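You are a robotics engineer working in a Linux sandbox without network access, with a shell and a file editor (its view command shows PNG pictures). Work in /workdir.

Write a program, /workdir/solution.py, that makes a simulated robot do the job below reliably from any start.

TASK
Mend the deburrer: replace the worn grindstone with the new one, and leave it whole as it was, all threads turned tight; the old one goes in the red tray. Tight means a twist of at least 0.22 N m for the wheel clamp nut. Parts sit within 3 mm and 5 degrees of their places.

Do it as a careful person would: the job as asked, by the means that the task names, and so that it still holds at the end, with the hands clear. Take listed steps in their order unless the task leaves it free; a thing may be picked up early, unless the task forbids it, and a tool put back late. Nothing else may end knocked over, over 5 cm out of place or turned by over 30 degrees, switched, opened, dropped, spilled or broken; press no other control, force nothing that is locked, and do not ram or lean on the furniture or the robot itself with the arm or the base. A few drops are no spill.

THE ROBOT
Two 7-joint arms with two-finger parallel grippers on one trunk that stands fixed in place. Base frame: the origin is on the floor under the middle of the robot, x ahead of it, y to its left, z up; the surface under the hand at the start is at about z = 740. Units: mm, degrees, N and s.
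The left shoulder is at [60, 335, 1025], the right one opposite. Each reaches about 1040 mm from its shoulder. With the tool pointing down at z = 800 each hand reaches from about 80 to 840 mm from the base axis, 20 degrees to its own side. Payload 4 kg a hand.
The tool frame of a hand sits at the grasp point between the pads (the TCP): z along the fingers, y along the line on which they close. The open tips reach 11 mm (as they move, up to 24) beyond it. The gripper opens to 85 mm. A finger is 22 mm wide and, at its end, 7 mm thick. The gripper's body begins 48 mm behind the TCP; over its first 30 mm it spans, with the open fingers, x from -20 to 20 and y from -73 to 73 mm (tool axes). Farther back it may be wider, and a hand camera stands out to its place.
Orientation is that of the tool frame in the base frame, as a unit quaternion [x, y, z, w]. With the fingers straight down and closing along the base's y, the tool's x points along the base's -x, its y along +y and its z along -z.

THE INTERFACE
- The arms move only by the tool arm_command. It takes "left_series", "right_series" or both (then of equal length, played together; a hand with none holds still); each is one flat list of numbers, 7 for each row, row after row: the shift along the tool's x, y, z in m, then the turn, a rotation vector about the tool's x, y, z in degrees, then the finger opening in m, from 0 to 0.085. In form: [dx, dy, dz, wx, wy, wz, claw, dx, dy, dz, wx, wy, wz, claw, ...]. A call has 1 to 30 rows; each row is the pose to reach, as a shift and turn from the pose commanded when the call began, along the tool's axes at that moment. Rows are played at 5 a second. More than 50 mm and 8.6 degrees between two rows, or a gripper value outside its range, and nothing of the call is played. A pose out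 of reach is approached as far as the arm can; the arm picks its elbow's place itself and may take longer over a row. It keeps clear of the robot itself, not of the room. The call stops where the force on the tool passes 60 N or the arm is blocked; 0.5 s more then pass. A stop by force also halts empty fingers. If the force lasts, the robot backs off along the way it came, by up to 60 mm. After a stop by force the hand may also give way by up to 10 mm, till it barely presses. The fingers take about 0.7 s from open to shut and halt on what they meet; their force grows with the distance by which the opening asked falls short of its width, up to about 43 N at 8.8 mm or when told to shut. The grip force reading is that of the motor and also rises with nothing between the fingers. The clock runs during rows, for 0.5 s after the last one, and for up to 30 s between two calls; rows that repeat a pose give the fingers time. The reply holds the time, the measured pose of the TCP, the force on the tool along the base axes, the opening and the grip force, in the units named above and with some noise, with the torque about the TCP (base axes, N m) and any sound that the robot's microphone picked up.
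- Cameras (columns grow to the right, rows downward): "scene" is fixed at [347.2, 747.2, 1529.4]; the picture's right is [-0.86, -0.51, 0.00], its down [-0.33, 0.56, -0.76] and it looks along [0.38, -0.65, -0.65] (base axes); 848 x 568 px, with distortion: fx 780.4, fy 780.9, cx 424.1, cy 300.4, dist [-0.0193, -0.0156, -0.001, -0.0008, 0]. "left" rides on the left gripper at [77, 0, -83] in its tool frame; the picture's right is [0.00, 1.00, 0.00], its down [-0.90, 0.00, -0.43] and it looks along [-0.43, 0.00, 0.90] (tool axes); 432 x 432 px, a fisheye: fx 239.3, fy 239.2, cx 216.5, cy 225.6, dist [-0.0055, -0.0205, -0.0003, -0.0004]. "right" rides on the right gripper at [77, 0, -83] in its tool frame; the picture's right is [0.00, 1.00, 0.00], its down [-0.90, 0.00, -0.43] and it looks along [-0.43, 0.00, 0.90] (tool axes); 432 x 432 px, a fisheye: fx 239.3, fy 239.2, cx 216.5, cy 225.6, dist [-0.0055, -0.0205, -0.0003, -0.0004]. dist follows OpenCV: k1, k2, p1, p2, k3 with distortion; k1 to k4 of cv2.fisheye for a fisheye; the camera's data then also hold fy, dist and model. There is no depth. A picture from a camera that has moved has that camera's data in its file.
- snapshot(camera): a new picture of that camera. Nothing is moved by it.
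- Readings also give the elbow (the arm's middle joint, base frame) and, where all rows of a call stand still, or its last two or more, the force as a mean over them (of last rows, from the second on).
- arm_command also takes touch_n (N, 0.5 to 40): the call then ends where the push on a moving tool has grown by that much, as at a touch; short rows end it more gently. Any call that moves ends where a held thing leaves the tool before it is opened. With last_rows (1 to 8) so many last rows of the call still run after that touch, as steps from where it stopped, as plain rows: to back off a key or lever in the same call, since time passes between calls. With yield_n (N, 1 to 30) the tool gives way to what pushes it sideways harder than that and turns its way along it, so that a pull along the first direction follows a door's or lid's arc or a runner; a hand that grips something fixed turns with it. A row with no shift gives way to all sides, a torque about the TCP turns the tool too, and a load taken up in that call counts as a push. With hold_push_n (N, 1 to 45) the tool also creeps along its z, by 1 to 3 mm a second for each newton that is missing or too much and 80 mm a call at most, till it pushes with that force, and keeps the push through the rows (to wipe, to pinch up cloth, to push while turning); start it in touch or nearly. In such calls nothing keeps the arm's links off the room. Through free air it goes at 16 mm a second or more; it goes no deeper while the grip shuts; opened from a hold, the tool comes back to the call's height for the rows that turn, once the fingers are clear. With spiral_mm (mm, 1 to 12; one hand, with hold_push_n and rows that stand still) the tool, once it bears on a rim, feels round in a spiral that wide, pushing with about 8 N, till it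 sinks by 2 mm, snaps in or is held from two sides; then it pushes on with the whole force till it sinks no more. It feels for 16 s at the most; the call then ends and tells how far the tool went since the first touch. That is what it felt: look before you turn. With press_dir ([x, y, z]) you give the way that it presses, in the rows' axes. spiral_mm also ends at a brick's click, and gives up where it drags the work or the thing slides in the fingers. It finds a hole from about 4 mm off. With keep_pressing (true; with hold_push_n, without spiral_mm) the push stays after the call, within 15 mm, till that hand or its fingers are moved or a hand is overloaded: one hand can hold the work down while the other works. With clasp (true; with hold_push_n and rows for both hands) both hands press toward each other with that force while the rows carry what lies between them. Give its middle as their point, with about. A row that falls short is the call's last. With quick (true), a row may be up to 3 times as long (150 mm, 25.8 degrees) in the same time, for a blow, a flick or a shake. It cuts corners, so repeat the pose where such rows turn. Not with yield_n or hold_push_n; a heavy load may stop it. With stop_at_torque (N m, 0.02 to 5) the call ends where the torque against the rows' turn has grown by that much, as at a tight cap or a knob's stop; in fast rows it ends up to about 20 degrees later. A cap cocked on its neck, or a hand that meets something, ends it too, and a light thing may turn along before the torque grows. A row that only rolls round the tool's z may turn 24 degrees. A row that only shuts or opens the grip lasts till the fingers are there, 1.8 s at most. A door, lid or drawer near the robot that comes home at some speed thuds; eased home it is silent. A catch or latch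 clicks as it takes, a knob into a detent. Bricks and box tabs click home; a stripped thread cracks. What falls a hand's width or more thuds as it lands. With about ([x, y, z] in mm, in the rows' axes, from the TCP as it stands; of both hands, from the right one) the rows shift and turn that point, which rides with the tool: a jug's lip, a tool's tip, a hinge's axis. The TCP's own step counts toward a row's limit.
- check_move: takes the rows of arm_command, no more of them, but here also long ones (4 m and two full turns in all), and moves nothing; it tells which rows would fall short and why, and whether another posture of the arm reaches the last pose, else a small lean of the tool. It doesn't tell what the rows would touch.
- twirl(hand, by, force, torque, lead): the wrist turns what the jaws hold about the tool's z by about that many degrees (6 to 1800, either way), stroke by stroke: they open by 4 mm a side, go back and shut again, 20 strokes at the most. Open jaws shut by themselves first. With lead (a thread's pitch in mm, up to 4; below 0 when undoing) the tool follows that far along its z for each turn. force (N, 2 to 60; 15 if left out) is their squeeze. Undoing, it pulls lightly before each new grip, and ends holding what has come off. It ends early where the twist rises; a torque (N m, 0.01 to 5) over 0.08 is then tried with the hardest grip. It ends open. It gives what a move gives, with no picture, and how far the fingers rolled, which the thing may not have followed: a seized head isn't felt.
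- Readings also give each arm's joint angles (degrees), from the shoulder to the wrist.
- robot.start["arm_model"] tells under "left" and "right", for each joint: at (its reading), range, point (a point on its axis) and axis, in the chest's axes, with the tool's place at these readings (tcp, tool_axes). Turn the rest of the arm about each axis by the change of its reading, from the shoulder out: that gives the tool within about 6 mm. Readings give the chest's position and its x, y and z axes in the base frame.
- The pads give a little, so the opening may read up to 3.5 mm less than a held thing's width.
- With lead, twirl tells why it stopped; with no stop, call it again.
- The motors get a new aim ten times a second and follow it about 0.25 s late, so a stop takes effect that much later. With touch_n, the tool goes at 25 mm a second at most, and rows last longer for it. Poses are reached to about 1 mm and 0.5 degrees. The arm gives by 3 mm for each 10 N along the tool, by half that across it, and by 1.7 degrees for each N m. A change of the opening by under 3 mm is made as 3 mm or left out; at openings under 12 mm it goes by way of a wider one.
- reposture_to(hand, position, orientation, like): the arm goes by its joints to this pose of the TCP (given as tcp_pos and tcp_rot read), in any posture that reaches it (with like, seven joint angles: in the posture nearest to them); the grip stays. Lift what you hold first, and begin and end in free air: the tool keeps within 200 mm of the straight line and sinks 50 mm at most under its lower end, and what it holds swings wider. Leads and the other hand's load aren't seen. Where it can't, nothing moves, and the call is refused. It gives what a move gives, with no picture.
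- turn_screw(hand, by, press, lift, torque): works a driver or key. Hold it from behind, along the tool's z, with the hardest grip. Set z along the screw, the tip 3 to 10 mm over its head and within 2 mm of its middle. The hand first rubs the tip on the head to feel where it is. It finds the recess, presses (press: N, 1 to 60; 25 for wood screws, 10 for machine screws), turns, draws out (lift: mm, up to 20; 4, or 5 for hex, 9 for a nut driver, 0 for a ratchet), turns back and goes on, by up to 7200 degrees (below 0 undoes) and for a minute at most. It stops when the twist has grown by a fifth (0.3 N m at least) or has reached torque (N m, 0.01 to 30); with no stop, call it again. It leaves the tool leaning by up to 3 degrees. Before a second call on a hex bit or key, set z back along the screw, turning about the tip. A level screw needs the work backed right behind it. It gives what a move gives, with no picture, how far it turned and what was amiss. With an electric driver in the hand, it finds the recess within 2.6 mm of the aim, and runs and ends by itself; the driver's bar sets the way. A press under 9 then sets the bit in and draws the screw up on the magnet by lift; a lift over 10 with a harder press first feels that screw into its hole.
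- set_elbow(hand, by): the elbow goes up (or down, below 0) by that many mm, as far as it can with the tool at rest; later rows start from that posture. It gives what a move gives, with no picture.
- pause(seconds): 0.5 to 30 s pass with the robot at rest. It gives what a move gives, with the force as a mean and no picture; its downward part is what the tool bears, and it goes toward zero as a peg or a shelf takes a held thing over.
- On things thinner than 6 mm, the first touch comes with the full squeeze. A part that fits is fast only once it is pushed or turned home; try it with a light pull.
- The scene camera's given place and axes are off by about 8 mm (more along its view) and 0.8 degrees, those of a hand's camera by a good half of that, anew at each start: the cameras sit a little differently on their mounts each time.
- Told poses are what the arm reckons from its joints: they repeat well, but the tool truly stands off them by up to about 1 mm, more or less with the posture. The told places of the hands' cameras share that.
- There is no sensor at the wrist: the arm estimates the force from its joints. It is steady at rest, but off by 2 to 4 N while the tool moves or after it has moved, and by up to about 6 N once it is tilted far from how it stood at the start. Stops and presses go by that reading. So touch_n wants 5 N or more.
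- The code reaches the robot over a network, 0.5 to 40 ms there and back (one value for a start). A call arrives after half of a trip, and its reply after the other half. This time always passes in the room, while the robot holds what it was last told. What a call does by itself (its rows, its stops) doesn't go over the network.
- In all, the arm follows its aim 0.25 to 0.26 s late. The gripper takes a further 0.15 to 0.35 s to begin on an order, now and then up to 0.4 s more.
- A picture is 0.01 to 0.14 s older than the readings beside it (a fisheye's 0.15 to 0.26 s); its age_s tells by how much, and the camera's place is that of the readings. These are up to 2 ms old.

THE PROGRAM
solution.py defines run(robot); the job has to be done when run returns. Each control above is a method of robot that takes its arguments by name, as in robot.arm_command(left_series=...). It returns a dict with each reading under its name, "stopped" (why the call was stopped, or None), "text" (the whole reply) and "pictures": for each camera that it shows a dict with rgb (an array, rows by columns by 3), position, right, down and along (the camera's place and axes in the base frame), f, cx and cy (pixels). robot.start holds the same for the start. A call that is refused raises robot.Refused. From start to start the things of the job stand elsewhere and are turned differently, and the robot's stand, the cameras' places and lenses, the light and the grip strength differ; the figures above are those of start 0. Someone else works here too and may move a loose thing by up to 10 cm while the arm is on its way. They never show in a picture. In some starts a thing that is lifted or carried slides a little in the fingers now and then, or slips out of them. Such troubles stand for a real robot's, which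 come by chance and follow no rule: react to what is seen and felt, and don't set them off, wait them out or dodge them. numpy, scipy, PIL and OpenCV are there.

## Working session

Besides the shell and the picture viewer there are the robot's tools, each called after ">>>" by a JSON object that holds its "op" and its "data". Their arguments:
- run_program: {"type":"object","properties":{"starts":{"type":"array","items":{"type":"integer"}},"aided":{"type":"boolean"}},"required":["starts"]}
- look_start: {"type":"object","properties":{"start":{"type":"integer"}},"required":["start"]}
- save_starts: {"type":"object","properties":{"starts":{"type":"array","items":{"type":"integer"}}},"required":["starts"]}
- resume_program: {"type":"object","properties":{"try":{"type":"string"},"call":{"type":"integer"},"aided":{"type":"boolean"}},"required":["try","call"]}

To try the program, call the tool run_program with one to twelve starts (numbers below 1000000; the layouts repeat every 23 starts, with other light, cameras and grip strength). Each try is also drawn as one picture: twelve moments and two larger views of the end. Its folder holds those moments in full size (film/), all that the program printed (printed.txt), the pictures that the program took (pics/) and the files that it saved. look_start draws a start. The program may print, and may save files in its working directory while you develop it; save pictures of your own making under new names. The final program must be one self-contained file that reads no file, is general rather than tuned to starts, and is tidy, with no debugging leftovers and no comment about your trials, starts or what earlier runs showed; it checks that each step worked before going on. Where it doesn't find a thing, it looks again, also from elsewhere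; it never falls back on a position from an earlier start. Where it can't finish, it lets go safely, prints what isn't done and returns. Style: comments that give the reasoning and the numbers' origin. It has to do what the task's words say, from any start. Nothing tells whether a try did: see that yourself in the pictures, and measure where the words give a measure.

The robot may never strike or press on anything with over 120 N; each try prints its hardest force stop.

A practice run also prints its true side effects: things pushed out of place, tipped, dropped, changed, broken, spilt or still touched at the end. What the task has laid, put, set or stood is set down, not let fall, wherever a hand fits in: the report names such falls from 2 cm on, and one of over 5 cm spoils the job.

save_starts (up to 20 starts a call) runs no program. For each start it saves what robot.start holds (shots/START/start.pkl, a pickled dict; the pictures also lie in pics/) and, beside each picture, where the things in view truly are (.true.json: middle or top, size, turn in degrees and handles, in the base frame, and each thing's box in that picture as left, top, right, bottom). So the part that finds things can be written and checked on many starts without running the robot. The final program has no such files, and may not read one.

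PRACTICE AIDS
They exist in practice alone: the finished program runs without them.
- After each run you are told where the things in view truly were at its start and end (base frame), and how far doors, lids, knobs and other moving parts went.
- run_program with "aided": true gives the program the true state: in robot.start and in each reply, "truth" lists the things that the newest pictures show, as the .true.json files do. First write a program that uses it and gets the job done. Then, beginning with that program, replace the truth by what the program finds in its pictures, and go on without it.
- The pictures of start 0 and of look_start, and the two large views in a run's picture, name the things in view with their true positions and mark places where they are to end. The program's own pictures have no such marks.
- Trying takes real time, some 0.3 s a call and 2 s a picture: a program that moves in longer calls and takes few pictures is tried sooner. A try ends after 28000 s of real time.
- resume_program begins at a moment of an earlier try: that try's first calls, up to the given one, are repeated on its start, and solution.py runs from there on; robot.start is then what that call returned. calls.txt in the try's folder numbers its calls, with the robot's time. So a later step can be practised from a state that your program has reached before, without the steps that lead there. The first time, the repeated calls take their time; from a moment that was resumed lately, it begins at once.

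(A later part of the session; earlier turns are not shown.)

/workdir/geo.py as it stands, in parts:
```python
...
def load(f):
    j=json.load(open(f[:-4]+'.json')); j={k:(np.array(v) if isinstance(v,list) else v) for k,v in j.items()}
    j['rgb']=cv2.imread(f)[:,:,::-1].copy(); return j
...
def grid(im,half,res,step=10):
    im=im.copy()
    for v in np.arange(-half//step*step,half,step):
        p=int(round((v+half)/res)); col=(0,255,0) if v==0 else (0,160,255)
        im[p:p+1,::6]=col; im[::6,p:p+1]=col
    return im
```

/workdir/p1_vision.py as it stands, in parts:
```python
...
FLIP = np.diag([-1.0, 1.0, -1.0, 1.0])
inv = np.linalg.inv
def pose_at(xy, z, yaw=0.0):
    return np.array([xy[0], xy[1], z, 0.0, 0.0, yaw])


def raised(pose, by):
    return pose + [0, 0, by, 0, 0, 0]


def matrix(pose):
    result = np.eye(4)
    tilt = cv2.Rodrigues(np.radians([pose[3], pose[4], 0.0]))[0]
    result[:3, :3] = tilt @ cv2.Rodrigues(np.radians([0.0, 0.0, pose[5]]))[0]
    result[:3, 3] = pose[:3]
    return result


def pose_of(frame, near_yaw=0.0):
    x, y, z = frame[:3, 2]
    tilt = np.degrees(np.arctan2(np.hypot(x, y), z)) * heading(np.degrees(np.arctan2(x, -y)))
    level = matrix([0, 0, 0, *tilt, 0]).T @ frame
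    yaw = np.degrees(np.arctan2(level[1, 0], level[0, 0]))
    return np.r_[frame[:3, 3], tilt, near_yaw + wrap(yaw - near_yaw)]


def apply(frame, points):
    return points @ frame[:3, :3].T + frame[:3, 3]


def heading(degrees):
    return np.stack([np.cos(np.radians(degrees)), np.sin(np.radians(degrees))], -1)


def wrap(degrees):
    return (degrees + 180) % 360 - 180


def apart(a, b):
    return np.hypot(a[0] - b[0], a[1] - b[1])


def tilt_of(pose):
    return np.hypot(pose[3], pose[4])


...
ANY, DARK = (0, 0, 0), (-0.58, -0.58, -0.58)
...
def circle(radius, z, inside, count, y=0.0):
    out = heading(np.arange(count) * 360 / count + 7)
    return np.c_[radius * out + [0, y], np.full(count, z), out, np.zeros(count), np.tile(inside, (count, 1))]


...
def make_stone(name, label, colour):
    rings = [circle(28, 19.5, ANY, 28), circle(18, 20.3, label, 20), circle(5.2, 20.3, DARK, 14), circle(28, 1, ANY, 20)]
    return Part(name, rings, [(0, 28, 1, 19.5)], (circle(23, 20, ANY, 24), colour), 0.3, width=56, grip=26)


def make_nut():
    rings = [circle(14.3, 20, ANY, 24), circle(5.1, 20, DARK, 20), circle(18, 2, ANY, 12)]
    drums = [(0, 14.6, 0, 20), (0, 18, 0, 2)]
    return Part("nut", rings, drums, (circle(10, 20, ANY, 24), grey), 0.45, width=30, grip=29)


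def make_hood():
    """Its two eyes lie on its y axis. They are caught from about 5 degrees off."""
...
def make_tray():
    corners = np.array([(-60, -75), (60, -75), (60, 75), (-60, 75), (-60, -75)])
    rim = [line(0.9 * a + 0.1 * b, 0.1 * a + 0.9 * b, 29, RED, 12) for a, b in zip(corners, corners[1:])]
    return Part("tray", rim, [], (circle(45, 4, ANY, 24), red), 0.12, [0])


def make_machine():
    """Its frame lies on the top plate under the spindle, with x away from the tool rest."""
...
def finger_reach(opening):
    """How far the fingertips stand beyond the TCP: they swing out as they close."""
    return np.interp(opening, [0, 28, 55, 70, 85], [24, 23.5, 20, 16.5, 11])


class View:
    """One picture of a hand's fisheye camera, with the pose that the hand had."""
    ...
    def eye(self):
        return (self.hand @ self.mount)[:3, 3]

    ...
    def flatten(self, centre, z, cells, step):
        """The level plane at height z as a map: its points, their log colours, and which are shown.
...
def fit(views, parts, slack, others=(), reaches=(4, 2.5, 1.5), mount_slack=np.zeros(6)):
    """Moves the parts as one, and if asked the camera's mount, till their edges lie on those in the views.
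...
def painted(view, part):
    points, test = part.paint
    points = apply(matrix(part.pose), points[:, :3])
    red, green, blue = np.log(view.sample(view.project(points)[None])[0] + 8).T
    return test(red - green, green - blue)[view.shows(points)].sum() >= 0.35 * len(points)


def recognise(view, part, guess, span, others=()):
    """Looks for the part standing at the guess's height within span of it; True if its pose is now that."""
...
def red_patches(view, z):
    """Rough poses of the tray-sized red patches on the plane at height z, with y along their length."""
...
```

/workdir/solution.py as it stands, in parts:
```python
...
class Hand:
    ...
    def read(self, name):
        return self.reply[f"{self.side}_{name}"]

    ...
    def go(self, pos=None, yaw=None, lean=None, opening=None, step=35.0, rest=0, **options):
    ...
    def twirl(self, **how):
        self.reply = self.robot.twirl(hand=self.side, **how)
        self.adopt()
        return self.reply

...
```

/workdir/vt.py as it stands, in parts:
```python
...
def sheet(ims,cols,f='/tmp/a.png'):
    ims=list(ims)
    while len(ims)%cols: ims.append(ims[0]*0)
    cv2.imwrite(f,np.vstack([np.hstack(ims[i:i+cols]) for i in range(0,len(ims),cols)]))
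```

```bash
cd /workdir; sed -i 's/(circle(45, 4, ANY, 24), red), 0.12, \[0\])/(circle(45, 4, ANY, 24), red), 0.35, [0])/; s/(circle(23, 20, ANY, 24), colour), 0.3,/(circle(23, 20, ANY, 24), colour), 0.27,/' p1_vision.py
cat > p2_hand.py <<'E'


# ---------------------------------------------------------------- moving

WRIST = 309.5   # from the TCP to the wrist's middle, by the arm model
REACH = 726.0   # from the shoulder to the wrist: the two links make 735, and straight they are weak
OPEN = 85.0


class Slipped(Exception):
    """The part is no longer between the fingers."""


class Stuck(Exception):
    """The job can't go on."""


def hull(opening):
    """Points on the fingers, the gripper's body and the camera, in the hand's frame."""
    tip, out = -finger_reach(opening), opening / 2
    fingers = [(x, side * (out + y), z) for x in (-11, 0, 11) for side in (-1, 1)
               for y, z in ((0, tip), (7, tip), (12, tip + 20), (15, tip + 36), (28, tip + 50))]
    body = [(x, y, 48) for x in (-20, 20) for y in np.linspace(-73, 73, 9)]
    camera = [(x, y, z) for x, z in ((-45, 90), (-62, 76), (-76, 62), (-100, 76)) for y in (-20, 0, 20)]
    return np.array(fingers + body + camera, float)


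class Hand:
    def __init__(self, robot, side):
        self.robot, self.side = robot, side
        self.sign = 1 if side == "left" else -1
        self.shoulder = np.array(robot.start["chest position"]) + [60, 335 * self.sign, 0]
        self.asked = OPEN
        self.load = self.hold = None    # the part in the fingers, and its frame in the hand's
        self.take_in(robot.start)
        picture = robot.start["pictures"][side]
        camera = np.eye(4)
        camera[:3] = np.array([picture[key] for key in ("right", "down", "along", "position")]).T
        self.mount = inv(matrix(self.pose)) @ camera

    def bearing(self, point):
        return np.degrees(np.arctan2(point[1] - self.shoulder[1], point[0] - self.shoulder[0]))

    def middle_yaw(self, point):
        """The yaw at which the last joint, good for 175 degrees either way, stands at zero."""
        return self.bearing(point) + 180 * self.sign

    def easy_yaw(self, point):
        """A yaw with the camera on the robot's side, where nothing stands in its way."""
        return self.bearing(point) + 25 * self.sign

    def reaches(self, pose):
        wrist = apply(matrix(pose), np.array([0, 0, WRIST]))
        return 270 < np.linalg.norm(wrist - self.shoulder) < REACH and abs(pose[5] - self.middle_yaw(pose)) < 168

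    def take_in(self, reply):
        self.reply = reply
        tool = np.eye(4)
        tool[:3, :3] = Rotation.from_quat(reply[self.side + "_tcp_rot"]).as_matrix()
        tool[:3, 3] = reply[self.side + "_tcp_pos"]
        roll = reply[self.side + "_joint angles"][6]
        self.pose = pose_of(tool @ FLIP, self.middle_yaw(tool[:3, 3]) - self.sign * roll)
        self.opening = reply[self.side + "_width"]
        if self.load:
            self.load.pose = pose_of(matrix(self.pose) @ self.hold, self.load.pose[5])
            if self.opening < self.load.width - 8 or "left the tool" in (reply["stopped"] or ""):
                self.load = None
                raise Slipped

    def follow(self, corners, step=30.0, rest=1, **options):
        """Goes through the poses in straight lines, step mm a row; returns why it was stopped, or None.

        Each move starts from the measured pose, so it also takes out what the last one missed by."""
        path = [self.pose]
        for corner in corners:
            way = corner - path[-1]
            count = max(1, np.ceil(np.linalg.norm(way[:3]) / step), np.ceil(np.linalg.norm(way[3:]) / 7.5))
            path += list(np.linspace(path[-1], corner, int(count) + 1)[1:])
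        path += [path[-1]] * rest
        for first in range(0, len(path) - 1, 30):
            origin, rows = inv(matrix(path[first]) @ FLIP), []
            for pose in path[first + 1:first + 31]:
                change = origin @ matrix(pose) @ FLIP
                turn = Rotation.from_matrix(change[:3, :3]).as_rotvec(degrees=True)
                rows += [*change[:3, 3] / 1000, *turn, self.asked / 1000]
            self.take_in(self.robot.arm_command(**{self.side + "_series": [float(v) for v in rows]}, **options))
            if self.reply["stopped"]:
                break
        return self.reply["stopped"]

    def move(self, pose, **options):
        return self.follow([pose], **options)

    def rise(self, by, **options):
        return self.move(raised(self.pose, by), **options)

    def set_fingers(self, opening):
        self.asked = min(opening, OPEN)
        self.follow([], rest=4)

    def let_go(self, opening):
        self.load = None
        self.set_fingers(opening)

    def look(self):
        # A fisheye picture is up to 0.26 s old, and the arm swings a little after a move.
        self.take_in(self.robot.pause(seconds=0.5))
        picture = self.robot.snapshot(camera=self.side)["pictures"][self.side]
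        return View(picture, self.pose, self.opening, self.mount)

    def raise_elbow(self):
        """An elbow at its highest stays over the line from shoulder to hand, away from the walls."""
        self.take_in(self.robot.set_elbow(hand=self.side, by=120))
E
cat > p3_job.py <<'E'


# ---------------------------------------------------------------- the room on the bench

BENCH = 740.0
PLATE = BENCH + 70          # the machine's top plate
STONE_SEAT = PLATE + 14     # the flange under the stone
NUT_SEAT = STONE_SEAT + 20
STUD_TOP = PLATE + 50
PIN_TOP = PLATE + 27
THREAD = 9.0                # the nut rises so far before it is off its thread
PITCH = 1.5
TRAY_FLOOR = BENCH + 4
CARRY = BENCH + 38          # a part's foot at this height clears the tray and the other small parts

# Bodies as boxes in their own frames: (middle x, middle y, half length, half width, top).
BOXES = {
    "machine": [(2.5, 0, 78, 85, 0), (0, 0, 14, 104, -63), (-63, 0, 11, 30, 18), (0, 0, 17, 17, 14), (0, 0, 5, 5, 50),
                (0, -53.6, 3, 3, 27), (0, 53.6, 3, 3, 27)],
    "hood": [(0, 0, 39, 39, 65), (0, 0, 12, 12, 87), (0, 0, 10, 64, 15)],
    "nut": [(0, 0, 18, 18, 20)],
    "worn stone": [(0, 0, 28, 28, 20)],
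    "new stone": [(0, 0, 28, 28, 20)],
    "tray": [(0, 0, 60, 75, 4), (-56, 0, 4, 75, 30), (56, 0, 4, 75, 30), (0, -71, 60, 4, 30), (0, 71, 60, 4, 30)],
}


def shortfall(points, bodies, beside, above):
    """How far the points have to rise to pass the bench and the bodies with these margins."""
    need = BENCH + above - points[:, 2].min()
    for body in bodies:
        local = apply(inv(matrix(body.pose)), points)
        for x, y, half_x, half_y, top in BOXES[body.name]:
            outside = np.maximum(np.abs(local[:, :2] - [x, y]) - [half_x, half_y], 0)
            over = np.hypot(*outside.T) < beside
            if over.any():
                need = max(need, top + above - local[over, 2].min())
    return need


def underside(part):
    """Points all over a part's foot, closer together than any margin is wide."""
    return np.vstack([circle(r, bottom, ANY, int(r * 0.7) + 1, y)[:, :3]
                      for y, radius, bottom, _ in part.drums for r in np.arange(radius, 0, -10)])


class BenchMap:
    """Where the bench is bare: the smooth surface round the machine, up to the nearest sharp edge."""
    STEP, CELLS = 4.0, 130

    def __init__(self, views, machine, known):
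        bare = False
        for view in views:
            self.grid, colours, shown = view.flatten(machine.pose, BENCH, self.CELLS, self.STEP)
            smooth = cv2.GaussianBlur(colours, (0, 0), 0.8)
            # Shadows on the bench change by under 4 % from cell to cell, outlines and print by far more.
            calm = shown & (np.abs(cv2.Laplacian(smooth, cv2.CV_32F)).max(2) < 0.025)
            calm &= np.hypot(*np.gradient(smooth.mean(2))) < 0.05
            calm = cv2.erode(calm.astype(np.uint8), np.ones((3, 3), np.uint8))
            _, regions = cv2.connectedComponents(calm, connectivity=4)
            distance = np.hypot(*(self.grid[..., :2] - machine.pose[:2]).T).T
            around = regions[(distance > 130) & (distance < 230) & (calm > 0)]
            if len(around):
                bare = bare | (regions == np.bincount(around).argmax())
        # The things of the job are reckoned with by their own shapes, wherever they are by then.
        for body in known:
            local = apply(inv(matrix(body.pose)), self.grid)
            _, _, half_x, half_y, _ = BOXES[body.name][0]
            bare = bare | ((np.abs(local[..., 0]) < half_x + 40) & (np.abs(local[..., 1]) < half_y + 40))
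        bare = bare.astype(np.uint8)
        self.distance = self.STEP * (cv2.distanceTransform(bare, cv2.DIST_L2, 3)
                                     - cv2.distanceTransform(1 - bare, cv2.DIST_L2, 3))

    def room(self, points):
        """How far the points are from anything unknown; below 0 inside it."""
        cells = np.round((points[:, :2] - self.grid[0, 0, :2]) / self.STEP).astype(int).clip(0, 2 * self.CELLS)
        return self.distance[cells[:, 0], cells[:, 1]]


# ---------------------------------------------------------------- the job

PIVOT = 14.0    # the pads touch a part this far beyond the TCP
HOVER = 45.0    # from so high over its grip, the camera sees a part whole beside the fingers


def grip_frame(part, spin, lean):
    """The hand's frame in the part's: spun about its axis, and leaning back toward the camera's side."""
    return (matrix(pose_at((0, 0), part.grip - PIVOT, spin)) @ matrix([0, 0, 0, 0, -lean, 0])
            @ matrix(pose_at((0, 0), PIVOT)))


def leaning(xy, z, yaw, lean):
    return pose_of(matrix(pose_at(xy, z, yaw)) @ matrix([0, 0, 0, 0, -lean, 0]), yaw)


class Job:
    def __init__(self, robot):
        self.hands = [Hand(robot, "left"), Hand(robot, "right")]
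        self.hand = None
        self.machine, self.tray = make_machine(), make_tray()
        self.hood, self.nut = make_hood(), make_nut()
        self.worn = make_stone("worn stone", (0.6, 0.75, 0), grey)
        self.new = make_stone("new stone", (0, 0.85, 0.5), pink)
        self.bench = None

    def bodies(self, but=None):
        every = (self.machine, self.tray, self.hood, self.nut, self.worn, self.new)
        return [body for body in every if body.pose is not None and body is not but]

    def on_spindle(self, z):
        return pose_at(self.machine.pose, z, self.machine.pose[5])

    # ------------------------------------------------------------ getting about

    def travel(self, goal, step=None):
        """Takes the hand to the pose over whatever stands between, a part no higher than it has to go."""
        hand, part = self.hand, self.hand.load
        points, lowest, margin = hull(max(hand.asked, hand.opening)), BENCH + 140, 25
        if part:
            points = np.vstack([points, apply(hand.hold, underside(part))])
            lowest, margin = CARRY + hand.pose[2] - part.pose[2], 14
        length = apart(hand.pose, goal)
        path = np.linspace(hand.pose, goal, int(max(length / 12, abs(goal[5] - hand.pose[5]) / 7, 1)) + 1)
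        floors = [max(lowest, pose[2] + shortfall(apply(matrix(pose), points), self.bodies(part), margin + 4, margin))
                  for pose in path]
        if not part:
            floors = np.maximum(floors, path[:, 2])
        along = np.linspace(0, length, len(path))
        path[:, 2] = (np.array(floors) - np.abs(along - along[:, None])).max(1)    # ramps of 45 degrees
        bends = np.r_[True, np.abs(np.diff(path[:, 2], 2)) > 1, True]
        stopped = hand.follow([*path[bends], goal], step=step or (22 if part else 35))
        if stopped:
            raise Stuck(f"the {hand.side} hand was stopped on its way: {stopped}")

    def withdraw(self):
        """Puts the working hand aside: high up, on its own side, where the other has the bench to itself."""
        if self.hand:
            spot = self.hand.shoulder[:2] + [320, -85 * self.hand.sign]
            self.travel(pose_at(spot, BENCH + 340, self.hand.easy_yaw(spot)))

    def use(self, hand):
        if hand is not self.hand:
            self.withdraw()
            self.hand = hand

    def view_from(self, xy, z, yaw=None, lean=0.0):
        """Looks from about there: nearer to the shoulder if the arm is too short."""
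        hand = self.hand
        pose = leaning(xy, z, hand.easy_yaw(xy) if yaw is None else yaw, lean)
        inward = heading(hand.bearing(xy))
        for _ in range(60):
            if hand.reaches(pose):
                break
            pose[:2] -= 5 * inward
        hand.asked = OPEN
        self.travel(pose)
        return hand.look()

    # ------------------------------------------------------------ getting to know the bench

    def overviews(self):
        """Pictures of the whole bench from above the leaflet's height, the hand's own half first."""
        sign = self.hand.sign
        for x, y in ((450, 50), (450, 250), (450, -120), (570, 100)):
            yield self.view_from((x, y * sign), BENCH + 320, lean=15)

    def find_machine(self):
        hood, machine = self.hood, self.machine
        for view in self.overviews():
            if not recognise(view, hood, pose_at(view.hand[:2, 3] + [130, 0], PLATE), 330):
                continue
            close = self.view_from(hood.pose, PLATE + 170)
            if not recognise(close, hood, hood.pose, 40):
                continue
            # The hood looks the same both ways round; the plate's tool rest tells which it is.
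            matches = []
            for turn in (0, 180):
                machine.pose = hood.pose + [0, 0, 0, 0, 0, turn]
                matches.append((fit([close], [machine], [5, 5, 3, 0, 0, 3], [hood], (8, 5, 3, 1.5)), machine.pose[5]))
            machine.pose = pose_at(hood.pose, PLATE, wrap(max(matches)[1]))
            return view
        raise Stuck("the deburrer is nowhere to be seen")

    def calibrate(self):
        """Finds how the hand's camera truly sits, from the machine seen with the hand turned and leaning.

        Turning tells an offset of the camera from one of the machine; heights and leans tell its angles."""
        hand, centre = self.hand, self.machine.pose[:2]
        bearing = hand.bearing(centre)
        views = [self.view_from(centre + shift * heading(bearing + 90), PLATE + z, bearing + hand.sign * turn, lean)
                 for shift, z, turn, lean in ((-45, 165, 25, 0), (0, 130, 110, 0), (0, 130, 195, 0),
                                              (45, 150, 50, 0), (0, 125, 25, 20), (0, 112, 25, 0))]
        self.hood.pose = self.machine.pose.copy()
        # The mount may be off by some 5 mm and half a degree.
        share = fit(views, [self.machine, self.hood], [20, 20, 0, 0, 0, 5], reaches=(16, 12, 8, 5, 3, 2, 1.5),
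                    mount_slack=[5, 5, 5, 0.5, 0.5, 0.5])
        print(f". calibrated {hand.side} {share:.2f} {self.machine.pose.round(2)} {pose_of(inv(hand.mount) @ views[0].mount).round(2)}")
        if share < 0.55:
            raise Stuck(f"the deburrer doesn't look as it should to the {hand.side} camera")
        hand.mount = views[0].mount
        return views

    def survey(self):
        for hand in self.hands:
            hand.raise_elbow()
        self.use(self.hands[1])
        views = []
        for hand in self.hands:
            self.use(hand)
            overview = self.find_machine() if self.machine.pose is None else next(self.overviews())
            views += [overview] + self.calibrate()
            overview.mount = hand.mount
        self.worn.pose, self.nut.pose = self.on_spindle(STONE_SEAT), self.on_spindle(NUT_SEAT)
        for part in (self.tray, self.new):
            if not any(self.spot(view, part) for view in views):
                self.search(part)
        self.bench = BenchMap(views, self.machine, (self.machine, self.tray, self.new))
        print(". survey", self.tray.pose.round(1), self.new.pose.round(1))

    # ------------------------------------------------------------ finding parts

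    def spot(self, view, part, around=None, span=380):
        """Looks for a loose part in one picture: on the bench, in the tray and on the machine's plate."""
        around = view.hand[:2, 3] + [60, 0] if around is None else around
        if part is self.tray:
            guesses = [(pose_at(xy, BENCH, yaw), 40) for xy, yaw in red_patches(view, BENCH + 29)]
            if part.pose is not None:
                guesses.insert(0, (part.pose, 120))
            return any(recognise(view, part, guess, reach, self.bodies(part)) for guess, reach in guesses)
        yaw = 0 if part.pose is None else part.pose[5]
        for xy, level, reach in ((around, BENCH, span), (self.machine.pose, PLATE, 80)):
            kept = part.pose
            if recognise(view, part, pose_at(xy, level, yaw), reach, self.bodies(part)):
                floor = self.floor_under(part.pose)
                if abs(floor - level) < 10:
                    return floor == level or recognise(view, part, pose_at(part.pose, floor, part.pose[5]), 12)
                part.pose = kept
        return False

    def floor_under(self, point):
        surfaces = [body for body in (self.machine, self.tray) if body.pose is not None]
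        for body in surfaces:
            x, y, half_x, half_y, top = BOXES[body.name][0]
            local = apply(inv(matrix(body.pose)), np.r_[point[:2], 0])
            if abs(local[0] - x) < half_x and abs(local[1] - y) < half_y:
                return body.pose[2] + top
        return BENCH

    def search(self, part):
        """Looks for the part where it was last, then all over the bench with either hand."""
        if part.pose is not None:
            last = part.pose[:2]
            for turn in (25, 115, 205):
                view = self.view_from(last, PLATE + 140, self.hand.bearing(last) + self.hand.sign * turn)
                if self.spot(view, part, last, 220):
                    return
        for hand in sorted(self.hands, key=lambda hand: hand is not self.hand):
            self.use(hand)
            if any(self.spot(view, part) for view in self.overviews()):
                return
        raise Stuck(f"the {part.name} is nowhere to be seen")

    def sight_machine(self, view):
        """The arm's reckoning is off by up to 1 mm with its posture, so the machine is taken from each close picture."""
        kept = self.machine.pose
        share = fit([view], [self.machine], [1.5, 1.5, 0, 0, 0, 0.3], self.bodies(self.machine), (3, 2, 1.5))
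        print(f". machine {share:.2f} {(self.machine.pose - kept).round(2)}")
        if share < 0.5 or apart(kept, self.machine.pose) > 3:
            self.machine.pose = kept

    def height_on_spindle(self, view, part, heights):
        """The height at which the part sits on the spindle (the hood: on its pins), or None if it doesn't."""
        self.sight_machine(view)
        kept, matches = part.pose, []
        for z in heights:
            part.pose = self.on_spindle(z)
            matches.append((fit([view], [part], [0.2, 0.2, 2, 0, 0, 0], self.bodies(part), (2.5, 1.5)), part.pose[2]))
        share, z = max(matches)
        print(f". on spindle {part.name} {share:.2f} {z:.1f}")
        part.pose = self.on_spindle(z)
        if share > 0.5 and painted(view, part):
            return z
        part.pose = kept
        return None

    # ------------------------------------------------------------ taking hold

    def hand_poses(self, hand, part, pose, spins, lean, opening):
        """The poses with these spins from which the hand can work on the part there, each with a cost."""
        points = hull(opening)
        for spin in spins:
            frame = matrix(pose) @ grip_frame(part, spin, lean)
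            goal = pose_of(frame, hand.middle_yaw(pose))
            if not (hand.reaches(goal) and hand.reaches(raised(goal, 62))):
                continue
            placed = apply(frame, points)
            gaps = [gap for gap in (3, 7, 12, 20) if shortfall(placed, self.bodies(part), gap, 1.5) <= 0]
            if gaps:
                # The leaflet leans back by a third of its height.
                room = (self.bench.room(placed) + (placed[:, 2] - BENCH) / 3).min()
                yield abs(goal[5] - hand.easy_yaw(pose)) / 10 - 1.5 * max(gaps) - min(room, 25), goal

    def plan(self, part, target):
        """The hand, and the pose for it, to take the part so that it can also be put down at the target."""
        options = []
        for hand in self.hands:
            for lean in (0, 10, 18):
                spins = np.arange(0, 360, 15) - (0 if part is self.hood else part.pose[5])
                takes = list(self.hand_poses(hand, part, part.pose, spins, lean, part.width + 22))
                if part is self.hood:
                    # Held with the eyes beside the fingers, both are in sight and a lean doesn't matter.
                    takes = [(cost + 60 * abs(np.sin(np.radians(goal[5] - part.pose[5]))), goal) for cost, goal in takes]
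                puts = list(self.hand_poses(hand, part, target, np.arange(0, 360, 15), lean, part.width + 16))
                if takes and puts:
                    cost, goal = min(takes, key=lambda take: take[0])
                    cost += 3 * lean + 5 * (hand is not self.hand) + apart(hand.shoulder, target) / 20
                    options.append((cost, hand, goal))
        if not options:
            raise Stuck(f"no hand can take the {part.name} where it lies")
        return min(options, key=lambda option: option[0])[1:]

    def see_again(self, view, part, span):
        """Whether the part is still within 5 mm of where it was; its pose is brought up to date."""
        was = part.pose
        if apart(was, self.machine.pose) < 4:
            return self.height_on_spindle(view, part, [was[2]]) is not None
        if recognise(view, part, was, span, self.bodies(part)):
            print(f". again {part.name} {(part.pose - was).round(1)}")
            return apart(was, part.pose) < 5 and abs(was[5] - part.pose[5]) < 8
        return None

    def reach_for(self, part, target):
        """Brings the open fingers round the part. It may be moved meanwhile, so each stage begins with a look."""
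        for _ in range(8):
            hand, goal = self.plan(part, target)
            self.use(hand)
            grip = inv(matrix(part.pose)) @ matrix(goal)
            hand.asked = OPEN
            self.travel(raised(goal, HOVER))
            seen = self.see_again(hand.look(), part, 120)
            if seen:
                hand.asked = part.width + 22
                goal = pose_of(matrix(part.pose) @ grip, goal[5])
                hand.move(raised(goal, HOVER - 10), rest=3)
                if hand.move(goal, step=5, touch_n=15):
                    seen = False
                else:
                    seen = self.see_again(hand.look(), part, 20)
                if seen:
                    goal = pose_of(matrix(part.pose) @ grip, goal[5])
                    if apart(goal, hand.pose) > 0.8:
                        hand.move(goal)
                    return
                hand.rise(HOVER)
            elif seen is None:
                self.search(part)
        raise Stuck(f"the hand doesn't get round the {part.name}")

    def close_on(self, part):
        hand = self.hand
        hand.set_fingers(0)
        # The pads give, so the opening may read up to 3.5 mm less than the part is wide.
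        if not -4.5 < hand.opening - part.width < 2.5:
            hand.set_fingers(part.width + 22)
            raise Slipped
        hand.load, hand.hold = part, inv(matrix(hand.pose)) @ matrix(part.pose)

    def see_in_hand(self, view):
        """Measures how the part sits in the fingers."""
        hand, part = self.hand, self.hand.load
        was, turns = part.pose, 3 * bool(part.turns)
        share = fit([view], [part], [2, 2, 0, 0, 0, turns], reaches=(4, 2.5, 1.5))
        level = part.pose
        part.pose = was
        free = fit([view], [part], [4, 4, 4, 5, 5, turns], reaches=(8, 5, 3, 2, 1.5))
        print(f". in hand {part.name} {share:.2f} {(level - was).round(1)} free {free:.2f} {(part.pose - was).round(1)} -> {level.round(1)}")
        if share > 0.5 and free < share + 0.15:
            part.pose = level
        hand.hold = inv(view.hand) @ matrix(part.pose)

    def take(self, part, target):
        self.reach_for(part, target)
        if part is self.nut and apart(part.pose, self.machine.pose) < 4:
            self.unscrew()
        else:
            self.close_on(part)
            self.see_in_hand(self.hand.look())
        # Straight up, until the foot is off the spindle or the pins.
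        on_machine = apart(part.pose, self.machine.pose) < 4
        clear = STUD_TOP + 14 if on_machine else max(part.pose[2] + 20, CARRY)
        if self.hand.rise(clear - part.pose[2], step=5, touch_n=25):
            self.hand.let_go(part.width + 22)
            raise Slipped
        self.see_in_hand(self.hand.look())

    def unscrew(self):
        """Turns the nut off in strokes under a light pull, which lifts it as soon as its thread ends."""
        hand, nut = self.hand, self.nut
        stroke, pull = 270, 3.5     # the arm gives 3 mm for 10 N, so this pulls with about 12 N
        climb = PITCH * stroke / 360
        begin = hand.middle_yaw(nut.pose) - 20 * hand.sign - stroke / 2
        for _ in range(16):
            hand.move(pose_at(self.machine.pose, nut.pose[2] + nut.grip, begin), rest=2)
            self.close_on(nut)
            low, foot = hand.pose[2], nut.pose[2]
            hand.rise(pull, step=1)
            hand.move(hand.pose + [0, 0, climb, 0, 0, stroke], rest=2)
            print(f". stroke {hand.pose[2] - low:.1f} {hand.reply[hand.side + '_force']}")
            if hand.pose[2] - low > climb + 0.6 * pull:
                return
            hand.let_go(nut.width + 14)
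            nut.pose = self.on_spindle(min(foot + climb, NUT_SEAT + THREAD))
        raise Stuck("the nut doesn't come off")

    # ------------------------------------------------------------ putting down

    def carry(self, target, height):
        """Carries the part upright to that height over the target."""
        hand, part = self.hand, self.hand.load
        grip = pose_of(inv(hand.hold))
        if part is self.hood and target[2] == PLATE:
            spins = [grip[5]]
        else:
            spins = np.arange(0, 360, 15)
        lean = -(heading(grip[5] + 90) @ grip[3:5])
        options = [(cost + abs(goal[5] - hand.pose[5]) / 10, goal)
                   for cost, goal in self.hand_poses(hand, part, target, spins, lean, part.width + 16)]
        if not options:
            return False
        goal = min(options, key=lambda option: option[0])[1]
        turned = pose_at(target, target[2] + height, goal[5] - grip[5])
        self.travel(pose_of(matrix(turned) @ inv(hand.hold), goal[5]))
        return True

    def lower(self, z):
        """Lowers the part until it bears; returns how far over z its foot then is."""
        hand, part = self.hand, self.hand.load
        # The force reading wanders by 2 to 4 N, so a touch is 8 N; that is 2.5 mm of the arm's give.
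        hand.rise(z - 4 - part.pose[2], step=4, rest=0, touch_n=8)
        return part.pose[2] - z

    def release(self, z):
        hand, part = self.hand, self.hand.load
        part.pose[2:5] = z, 0, 0
        hand.let_go(part.width + 16)
        hand.asked = part.width + 22
        hand.rise(HOVER + 3, step=12)
        hand.asked = OPEN

    def set_down(self, target):
        """Sets the part down on the bench or in the tray; True if it is then seen to stand there."""
        hand, part = self.hand, self.hand.load
        if not self.carry(target, CARRY - target[2]):
            raise Stuck(f"there is no room for the hand to set the {part.name} down")
        self.see_in_hand(hand.look())
        for _ in range(3):
            gap = self.lower(target[2])
            print(f". down {part.name} {gap:.1f}")
            if abs(gap) < 2.5:
                break
        self.release(target[2])
        return self.see_again(hand.look(), part, 30)

    def free_spot(self, part):
        """The nearest bare spot in front of the machine with room for the part and for the hand round it."""
        spots = self.bench.grid[::4, ::4].reshape(-1, 3)
        room = self.bench.room(spots)
        for body in self.bodies(part):
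            size = {"machine": 95, "tray": 80, "hood": 55}.get(body.name, 30)
            room = np.minimum(room, np.hypot(*(spots[:, :2] - body.pose[:2]).T) - size)
        reach = np.hypot(*(spots[:, :2] - self.hand.shoulder[:2]).T)
        cost = (np.hypot(*(spots[:, :2] - self.machine.pose[:2]).T) + 0.3 * reach + 4 * np.maximum(110 - room, 0)
                + 5 * np.maximum(330 - reach, 0) + 5 * np.maximum(reach - 640, 0))
        return pose_at(spots[cost.argmin()], BENCH, part.pose[5])

    def mount(self, target, entry):
        """Lowers the part over the spindle or the pins, whose tops are at the entry height; True if it went home."""
        hand, part = self.hand, self.hand.load
        if not self.carry(target, STUD_TOP + 14 - target[2]):
            return False
        for attempt in range(4):
            # The bores catch from 1.5 mm off, the hood's eyes from 1 degree. A move misses by about 0.5 mm.
            for _ in range(6):
                view = hand.look()
                self.see_in_hand(view)
                self.sight_machine(view)
                over = self.on_spindle(entry + 6)
                over[5] = part.pose[5] + (wrap(over[5] - part.pose[5]) if part is self.hood else 0)
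                miss = part.pose - over
                print(". miss", miss.round(2))
                if np.hypot(*miss[:2]) < 0.6 and abs(miss[2]) < 2 and tilt_of(miss) < 1 and abs(miss[5]) < 0.5:
                    break
                goal = pose_of(matrix(over) @ inv(hand.hold), hand.pose[5])
                hand.follow([np.r_[goal[:2], max(goal[2], hand.pose[2]), goal[3:]], goal], step=6)
            gap = self.lower(target[2])
            print(f". mount {part.name} {gap:.1f}")
            if gap > 2:
                hand.follow([], rest=3, hold_push_n=10, spiral_mm=4)
                gap = part.pose[2] - target[2]
                if gap > 2:
                    gap = self.lower(target[2])
                print(f". spiral {part.name} {gap:.1f}")
            if gap < 2:
                part.pose[:2] = self.machine.pose[:2]
                self.release(target[2])
                z = self.height_on_spindle(hand.look(), part, target[2] + np.array([0, 3]))
                return z is not None and abs(z - target[2]) < 2
            hand.rise(entry + 8 - part.pose[2], step=5)
        return False

    # ------------------------------------------------------------ the steps

    def bring(self, part, target, put):
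        """Takes the part and puts it at the target. A part that slips away is looked for and taken again."""
        for _ in range(8):
            try:
                self.take(part, target())
                if put(target()):
                    return
                if self.hand.load:
                    self.set_down(self.free_spot(part))
                    continue
            except Slipped:
                print(f"The {part.name} slipped; looking for it.")
            self.search(part)
        raise Stuck(f"the {part.name} doesn't get to its place")

    def lay_aside(self, part):
        self.bring(part, lambda: self.free_spot(part), self.set_down)

    def put_in_tray(self, target):
        hand = self.hand
        self.carry(target, 70)
        was = self.tray.pose
        self.spot(hand.look(), self.tray)
        print(". tray", (self.tray.pose - was).round(1))
        return self.set_down(pose_at(self.tray.pose, TRAY_FLOOR))

    def tighten(self):
        hand, nut = self.hand, self.nut
        for _ in range(7):
            hand.asked = nut.width + 16
            hand.move(pose_at(self.machine.pose, nut.pose[2] + nut.grip, hand.pose[5]), step=10, rest=2)
            # Twice the 0.22 N m asked for, as the wrist's reading is good to about 0.1 N m.
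            hand.take_in(hand.robot.twirl(hand=hand.side, by=720, force=20, torque=0.45, lead=PITCH))
            tight = "rose to the torque" in hand.reply["text"]
            z = self.height_on_spindle(hand.look(), nut, np.arange(NUT_SEAT, NUT_SEAT + THREAD + 1, 1.5))
            if tight:
                hand.rise(HOVER)
                return
        raise Stuck("the nut doesn't get tight")

    def steps(self):
        yield "look the bench over", self.survey
        yield "take the hood off", lambda: self.lay_aside(self.hood)
        yield "take the nut off", lambda: self.lay_aside(self.nut)
        yield "put the worn stone in the tray", lambda: self.bring(
            self.worn, lambda: pose_at(self.tray.pose, TRAY_FLOOR), self.put_in_tray)
        yield "fit the new stone", lambda: self.bring(
            self.new, lambda: self.on_spindle(STONE_SEAT), lambda target: self.mount(target, STUD_TOP))
        yield "put the nut on", lambda: self.bring(
            self.nut, lambda: self.on_spindle(NUT_SEAT + THREAD), lambda target: self.mount(target, STUD_TOP))
        yield "tighten the nut", self.tighten
        yield "put the hood back", lambda: self.bring(
            self.hood, lambda: self.on_spindle(PLATE), lambda target: self.mount(target, PIN_TOP))
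        yield "take the hands clear", self.withdraw


def run(robot):
    job = Job(robot)
    steps = list(job.steps())
    for number, (name, step) in enumerate(steps):
        try:
            step()
            print(". done", name)
        except (Stuck, robot.Refused) as trouble:
            print(f"Stopped: {trouble}. Not done: {', '.join(name for name, _ in steps[number:])}.")
            return
    print("The deburrer has its new stone and is whole again; the worn stone lies in the tray.")
E
cat > dev_tail.py <<'E'


# ---- development wrapper: logs every call
import pickle as _pickle
class _Proxy:
    def __init__(s, robot):
        s._r = robot; s.start = robot.start; s.Refused = robot.Refused; s.log = []; s.n = 0; s.lines = []
    def __getattr__(s, name):
        f = getattr(s._r, name)
        def g(**kw):
            rep = f(**kw); s.n += 1
            side = kw.get('hand') or kw.get('camera') or ('left' if 'left_series' in kw else 'right' if 'right_series' in kw else None)
            s.log.append((s.n, name, kw, {k: v for k, v in rep.items() if k not in ('text',)}))
            tr = ' '.join(f"{t['name'][:12]}{[round(x) for x in t['centre']]}y{t['yaw']:.0f}t{t['tilt']}" for t in rep.get('truth', []) if 'centre' in t and 'leaflet' not in t['name'])
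            if side in ('left', 'right') and name != 'check_move' and side + '_tcp_pos' in rep:
                T = np.eye(4); T[:3, :3] = Rotation.from_quat(rep[side + '_tcp_rot']).as_matrix(); e = pose_of(T @ FLIP)[3:]
                opt = {k: v for k, v in kw.items() if 'series' not in k and k not in ('hand', 'camera')}
                extra = [l for l in rep['text'].split('\n') if not l.startswith(('left_', 'right_', 'chest', 'clock', 'right joints', 'left joints', 'taken'))]
                s.lines.append(f"{s.n} {rep['clock']} {name[:5]} {side[0]} {rep[side+'_tcp_pos']} {np.round(e,1).tolist()} F{rep[side+'_force']} w{rep[side+'_width']} e{[round(x) for x in rep[side+'_elbow']]} j7={rep[side+'_joint angles'][6]} {opt or ''} {extra or ''} | {tr}")
            elif name == 'snapshot':
                s.lines.append(f"{s.n} snap {side} | " + tr)
            return rep
        return g
_run = run
def run(robot):
    p = _Proxy(robot)
    import builtins
    np.set_printoptions(suppress=True, linewidth=200)
    def _print(*a):
        s = ' '.join(map(str, a)); p.lines.append('>> ' + s); builtins.print(p.n, s) if not s.startswith('.') else None
    globals()['print'] = _print
    try:
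        _run(p)
    finally:
        open('log.txt', 'w').write('\n'.join(p.lines) + '\n')
        _pickle.dump((p.start, p.log), open('log.pkl', 'wb'))
E
cat > build.sh <<'E'
#!/bin/bash
cd /workdir; cat p1_vision.py p2_hand.py p3_job.py > lib.py
if [ "$1" = dev ]; then cat lib.py dev_tail.py > solution.py; else grep -v 'print(f\?"\. ' lib.py > solution.py; fi
python3 -c "import ast;ast.parse(open('solution.py').read())"; wc -l solution.py
E
chmod +x build.sh; ./build.sh dev
cat > /tmp/t4.py <<'E'
import sys; sys.path.insert(0,'/workdir')
from vt import *
from lib import *
cal=pickle.load(open('cal1.pkl','rb')); ims=[]
for run in ['006_start1','006_start2','006_start3','007_start29','007_start32','007_start36']:
    st,V=views(run); vs=[]
    for n,c,v,last,T in V[:14]: hp,v.mount=cal[run,c]; vs.append(v)
    T={}
    for s in V[:14]: T.update(s[4])
    m=make_machine(); m.pose=hp; tr=make_tray(); tr.pose=pose_at(T['red tray']['centre'],740); ns=make_stone('new stone',ANY,pink); ns.pose=pose_at(T['grindstone']['centre'],740)
    B=BenchMap(vs,m,(m,tr,ns)); im=np.clip(128+B.distance,0,255).astype(np.uint8); im[B.distance<0]//=2
    fl=np.exp(vs[7].flatten(m.pose,740,130,4.)[1]).clip(0,255).astype(np.uint8)[...,::-1]
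    ims+=[cv2.cvtColor(im,cv2.COLOR_GRAY2BGR),fl]
sheet(ims,6)
E
python3 /tmp/t4.py
```

```text
1073 solution.py
```

View /tmp/a.png

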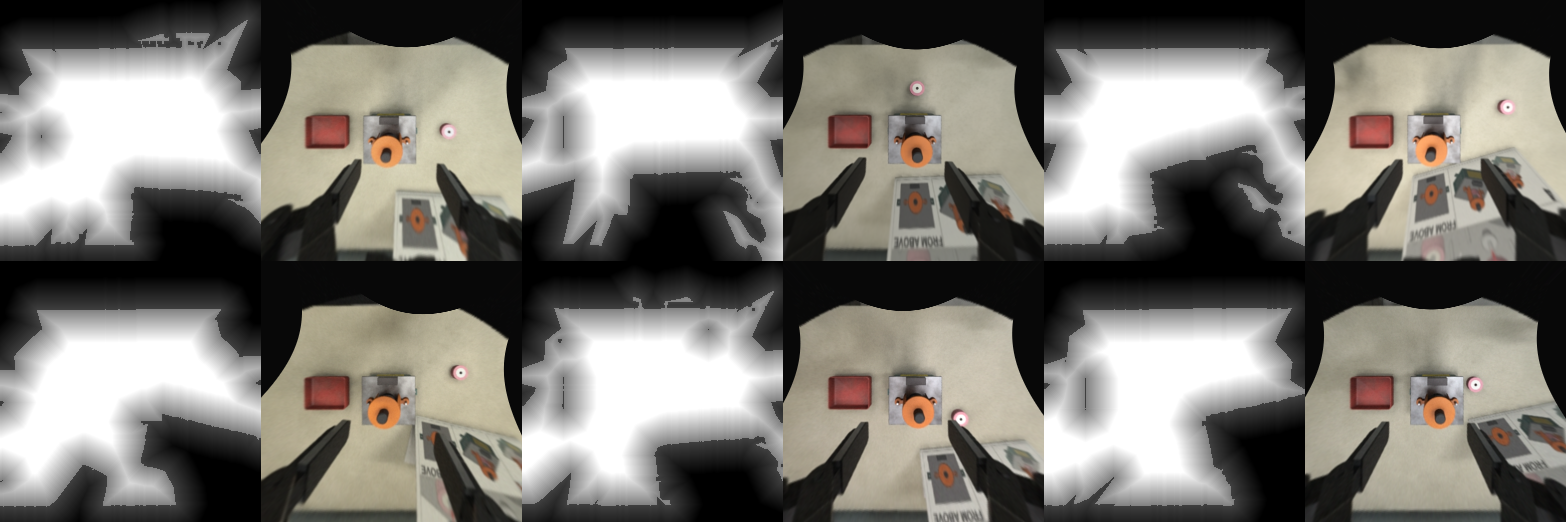

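```bash
cd /workdir; python3 - <<'E'
s=open('p3_job.py').read()
s=s.replace('''        bare = bare.astype(np.uint8)
''','''        # Specks on the bench are no obstacles, and narrow smooth strips off it are no bench.
        bare = cv2.morphologyEx(bare.astype(np.uint8), cv2.MORPH_CLOSE, np.ones((4, 4), np.uint8))
        bare = cv2.morphologyEx(bare, cv2.MORPH_OPEN, np.ones((13, 13), np.uint8))
''').replace('np.ones((4, 4), np.uint8)','np.ones((5, 5), np.uint8)')
open('p3_job.py','w').write(s)
E
./build.sh dev
```

```text
1075 solution.py
```

>>> {"op": "run_program", "data": {"starts": [26,25], "aided": true}}

```text
start 26: the program ran to its end; ended at 48 s after 36 calls; force stops 0; side effects: none; picture: runs/010_start26/film.png
truly, at the start (base frame, mm): grindstone middle [561.0, 334.0, 750.0], turned -130.0 degrees; wheel hood middle [655.0, 60.0, 853.0], turned -90.0 degrees; wheel clamp nut middle [655.0, 60.0, 854.0], turned -90.0 degrees; worn grindstone middle [655.0, 60.0, 834.0], turned -90.0 degrees; red tray top [650.0, -180.0, 744.0], turned -90.0 degrees; red tray middle [650.0, -180.0, 755.0], turned -90.0 degrees
truly, at the end (base frame, mm): grindstone middle [561.0, 334.0, 750.0], turned -130.0 degrees; wheel hood middle [655.0, 60.0, 853.0], turned -90.0 degrees; wheel clamp nut middle [655.0, 60.0, 854.0], turned -90.0 degrees; worn grindstone middle [655.0, 60.0, 834.0], turned -90.0 degrees; red tray top [650.0, -180.0, 744.0], turned -90.0 degrees; deburrer leaflet middle [869.0, 197.0, 873.0], turned -74.0 degrees; red tray middle [650.0, -180.0, 755.0], turned -90.0 degrees
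36 Stopped: the deburrer doesn't look as it should to the left camera. Not done: look the bench over, take the hood off, take the nut off, put the worn stone in the tray, fit the new stone, put the nut on, tighten the nut, put the hood back, take the hands clear.

start 25: the program ran to its end; ended at 472 s after 190 calls; force stops 0; side effects: none; picture: runs/010_start25/film.png
truly, at the start (base frame, mm): grindstone middle [488.0, -77.0, 750.0], turned 170.0 degrees; wheel hood middle [655.0, -90.0, 853.0], turned -90.0 degrees; worn grindstone middle [655.0, -90.0, 834.0], turned -90.0 degrees; red tray top [650.0, -330.0, 744.0], turned -90.0 degrees
truly, at the end (base frame, mm): grindstone middle [488.0, -77.0, 750.0], turned 170.0 degrees; wheel hood middle [455.0, -227.0, 783.0], turned -90.0 degrees; wheel clamp nut middle [655.0, -90.0, 863.0], turned 162.0 degrees; worn grindstone middle [655.0, -90.0, 834.0], turned -90.0 degrees; red tray top [650.0, -330.0, 744.0], turned -90.0 degrees; red tray middle [650.0, -330.0, 755.0], turned -90.0 degrees; deburrer leaflet middle [929.0, 49.0, 873.0], turned -88.0 degrees
190 Stopped: the nut doesn't come off. Not done: take the nut off, put the worn stone in the tray, fit the new stone, put the nut on, tighten the nut, put the hood back, take the hands clear.
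```

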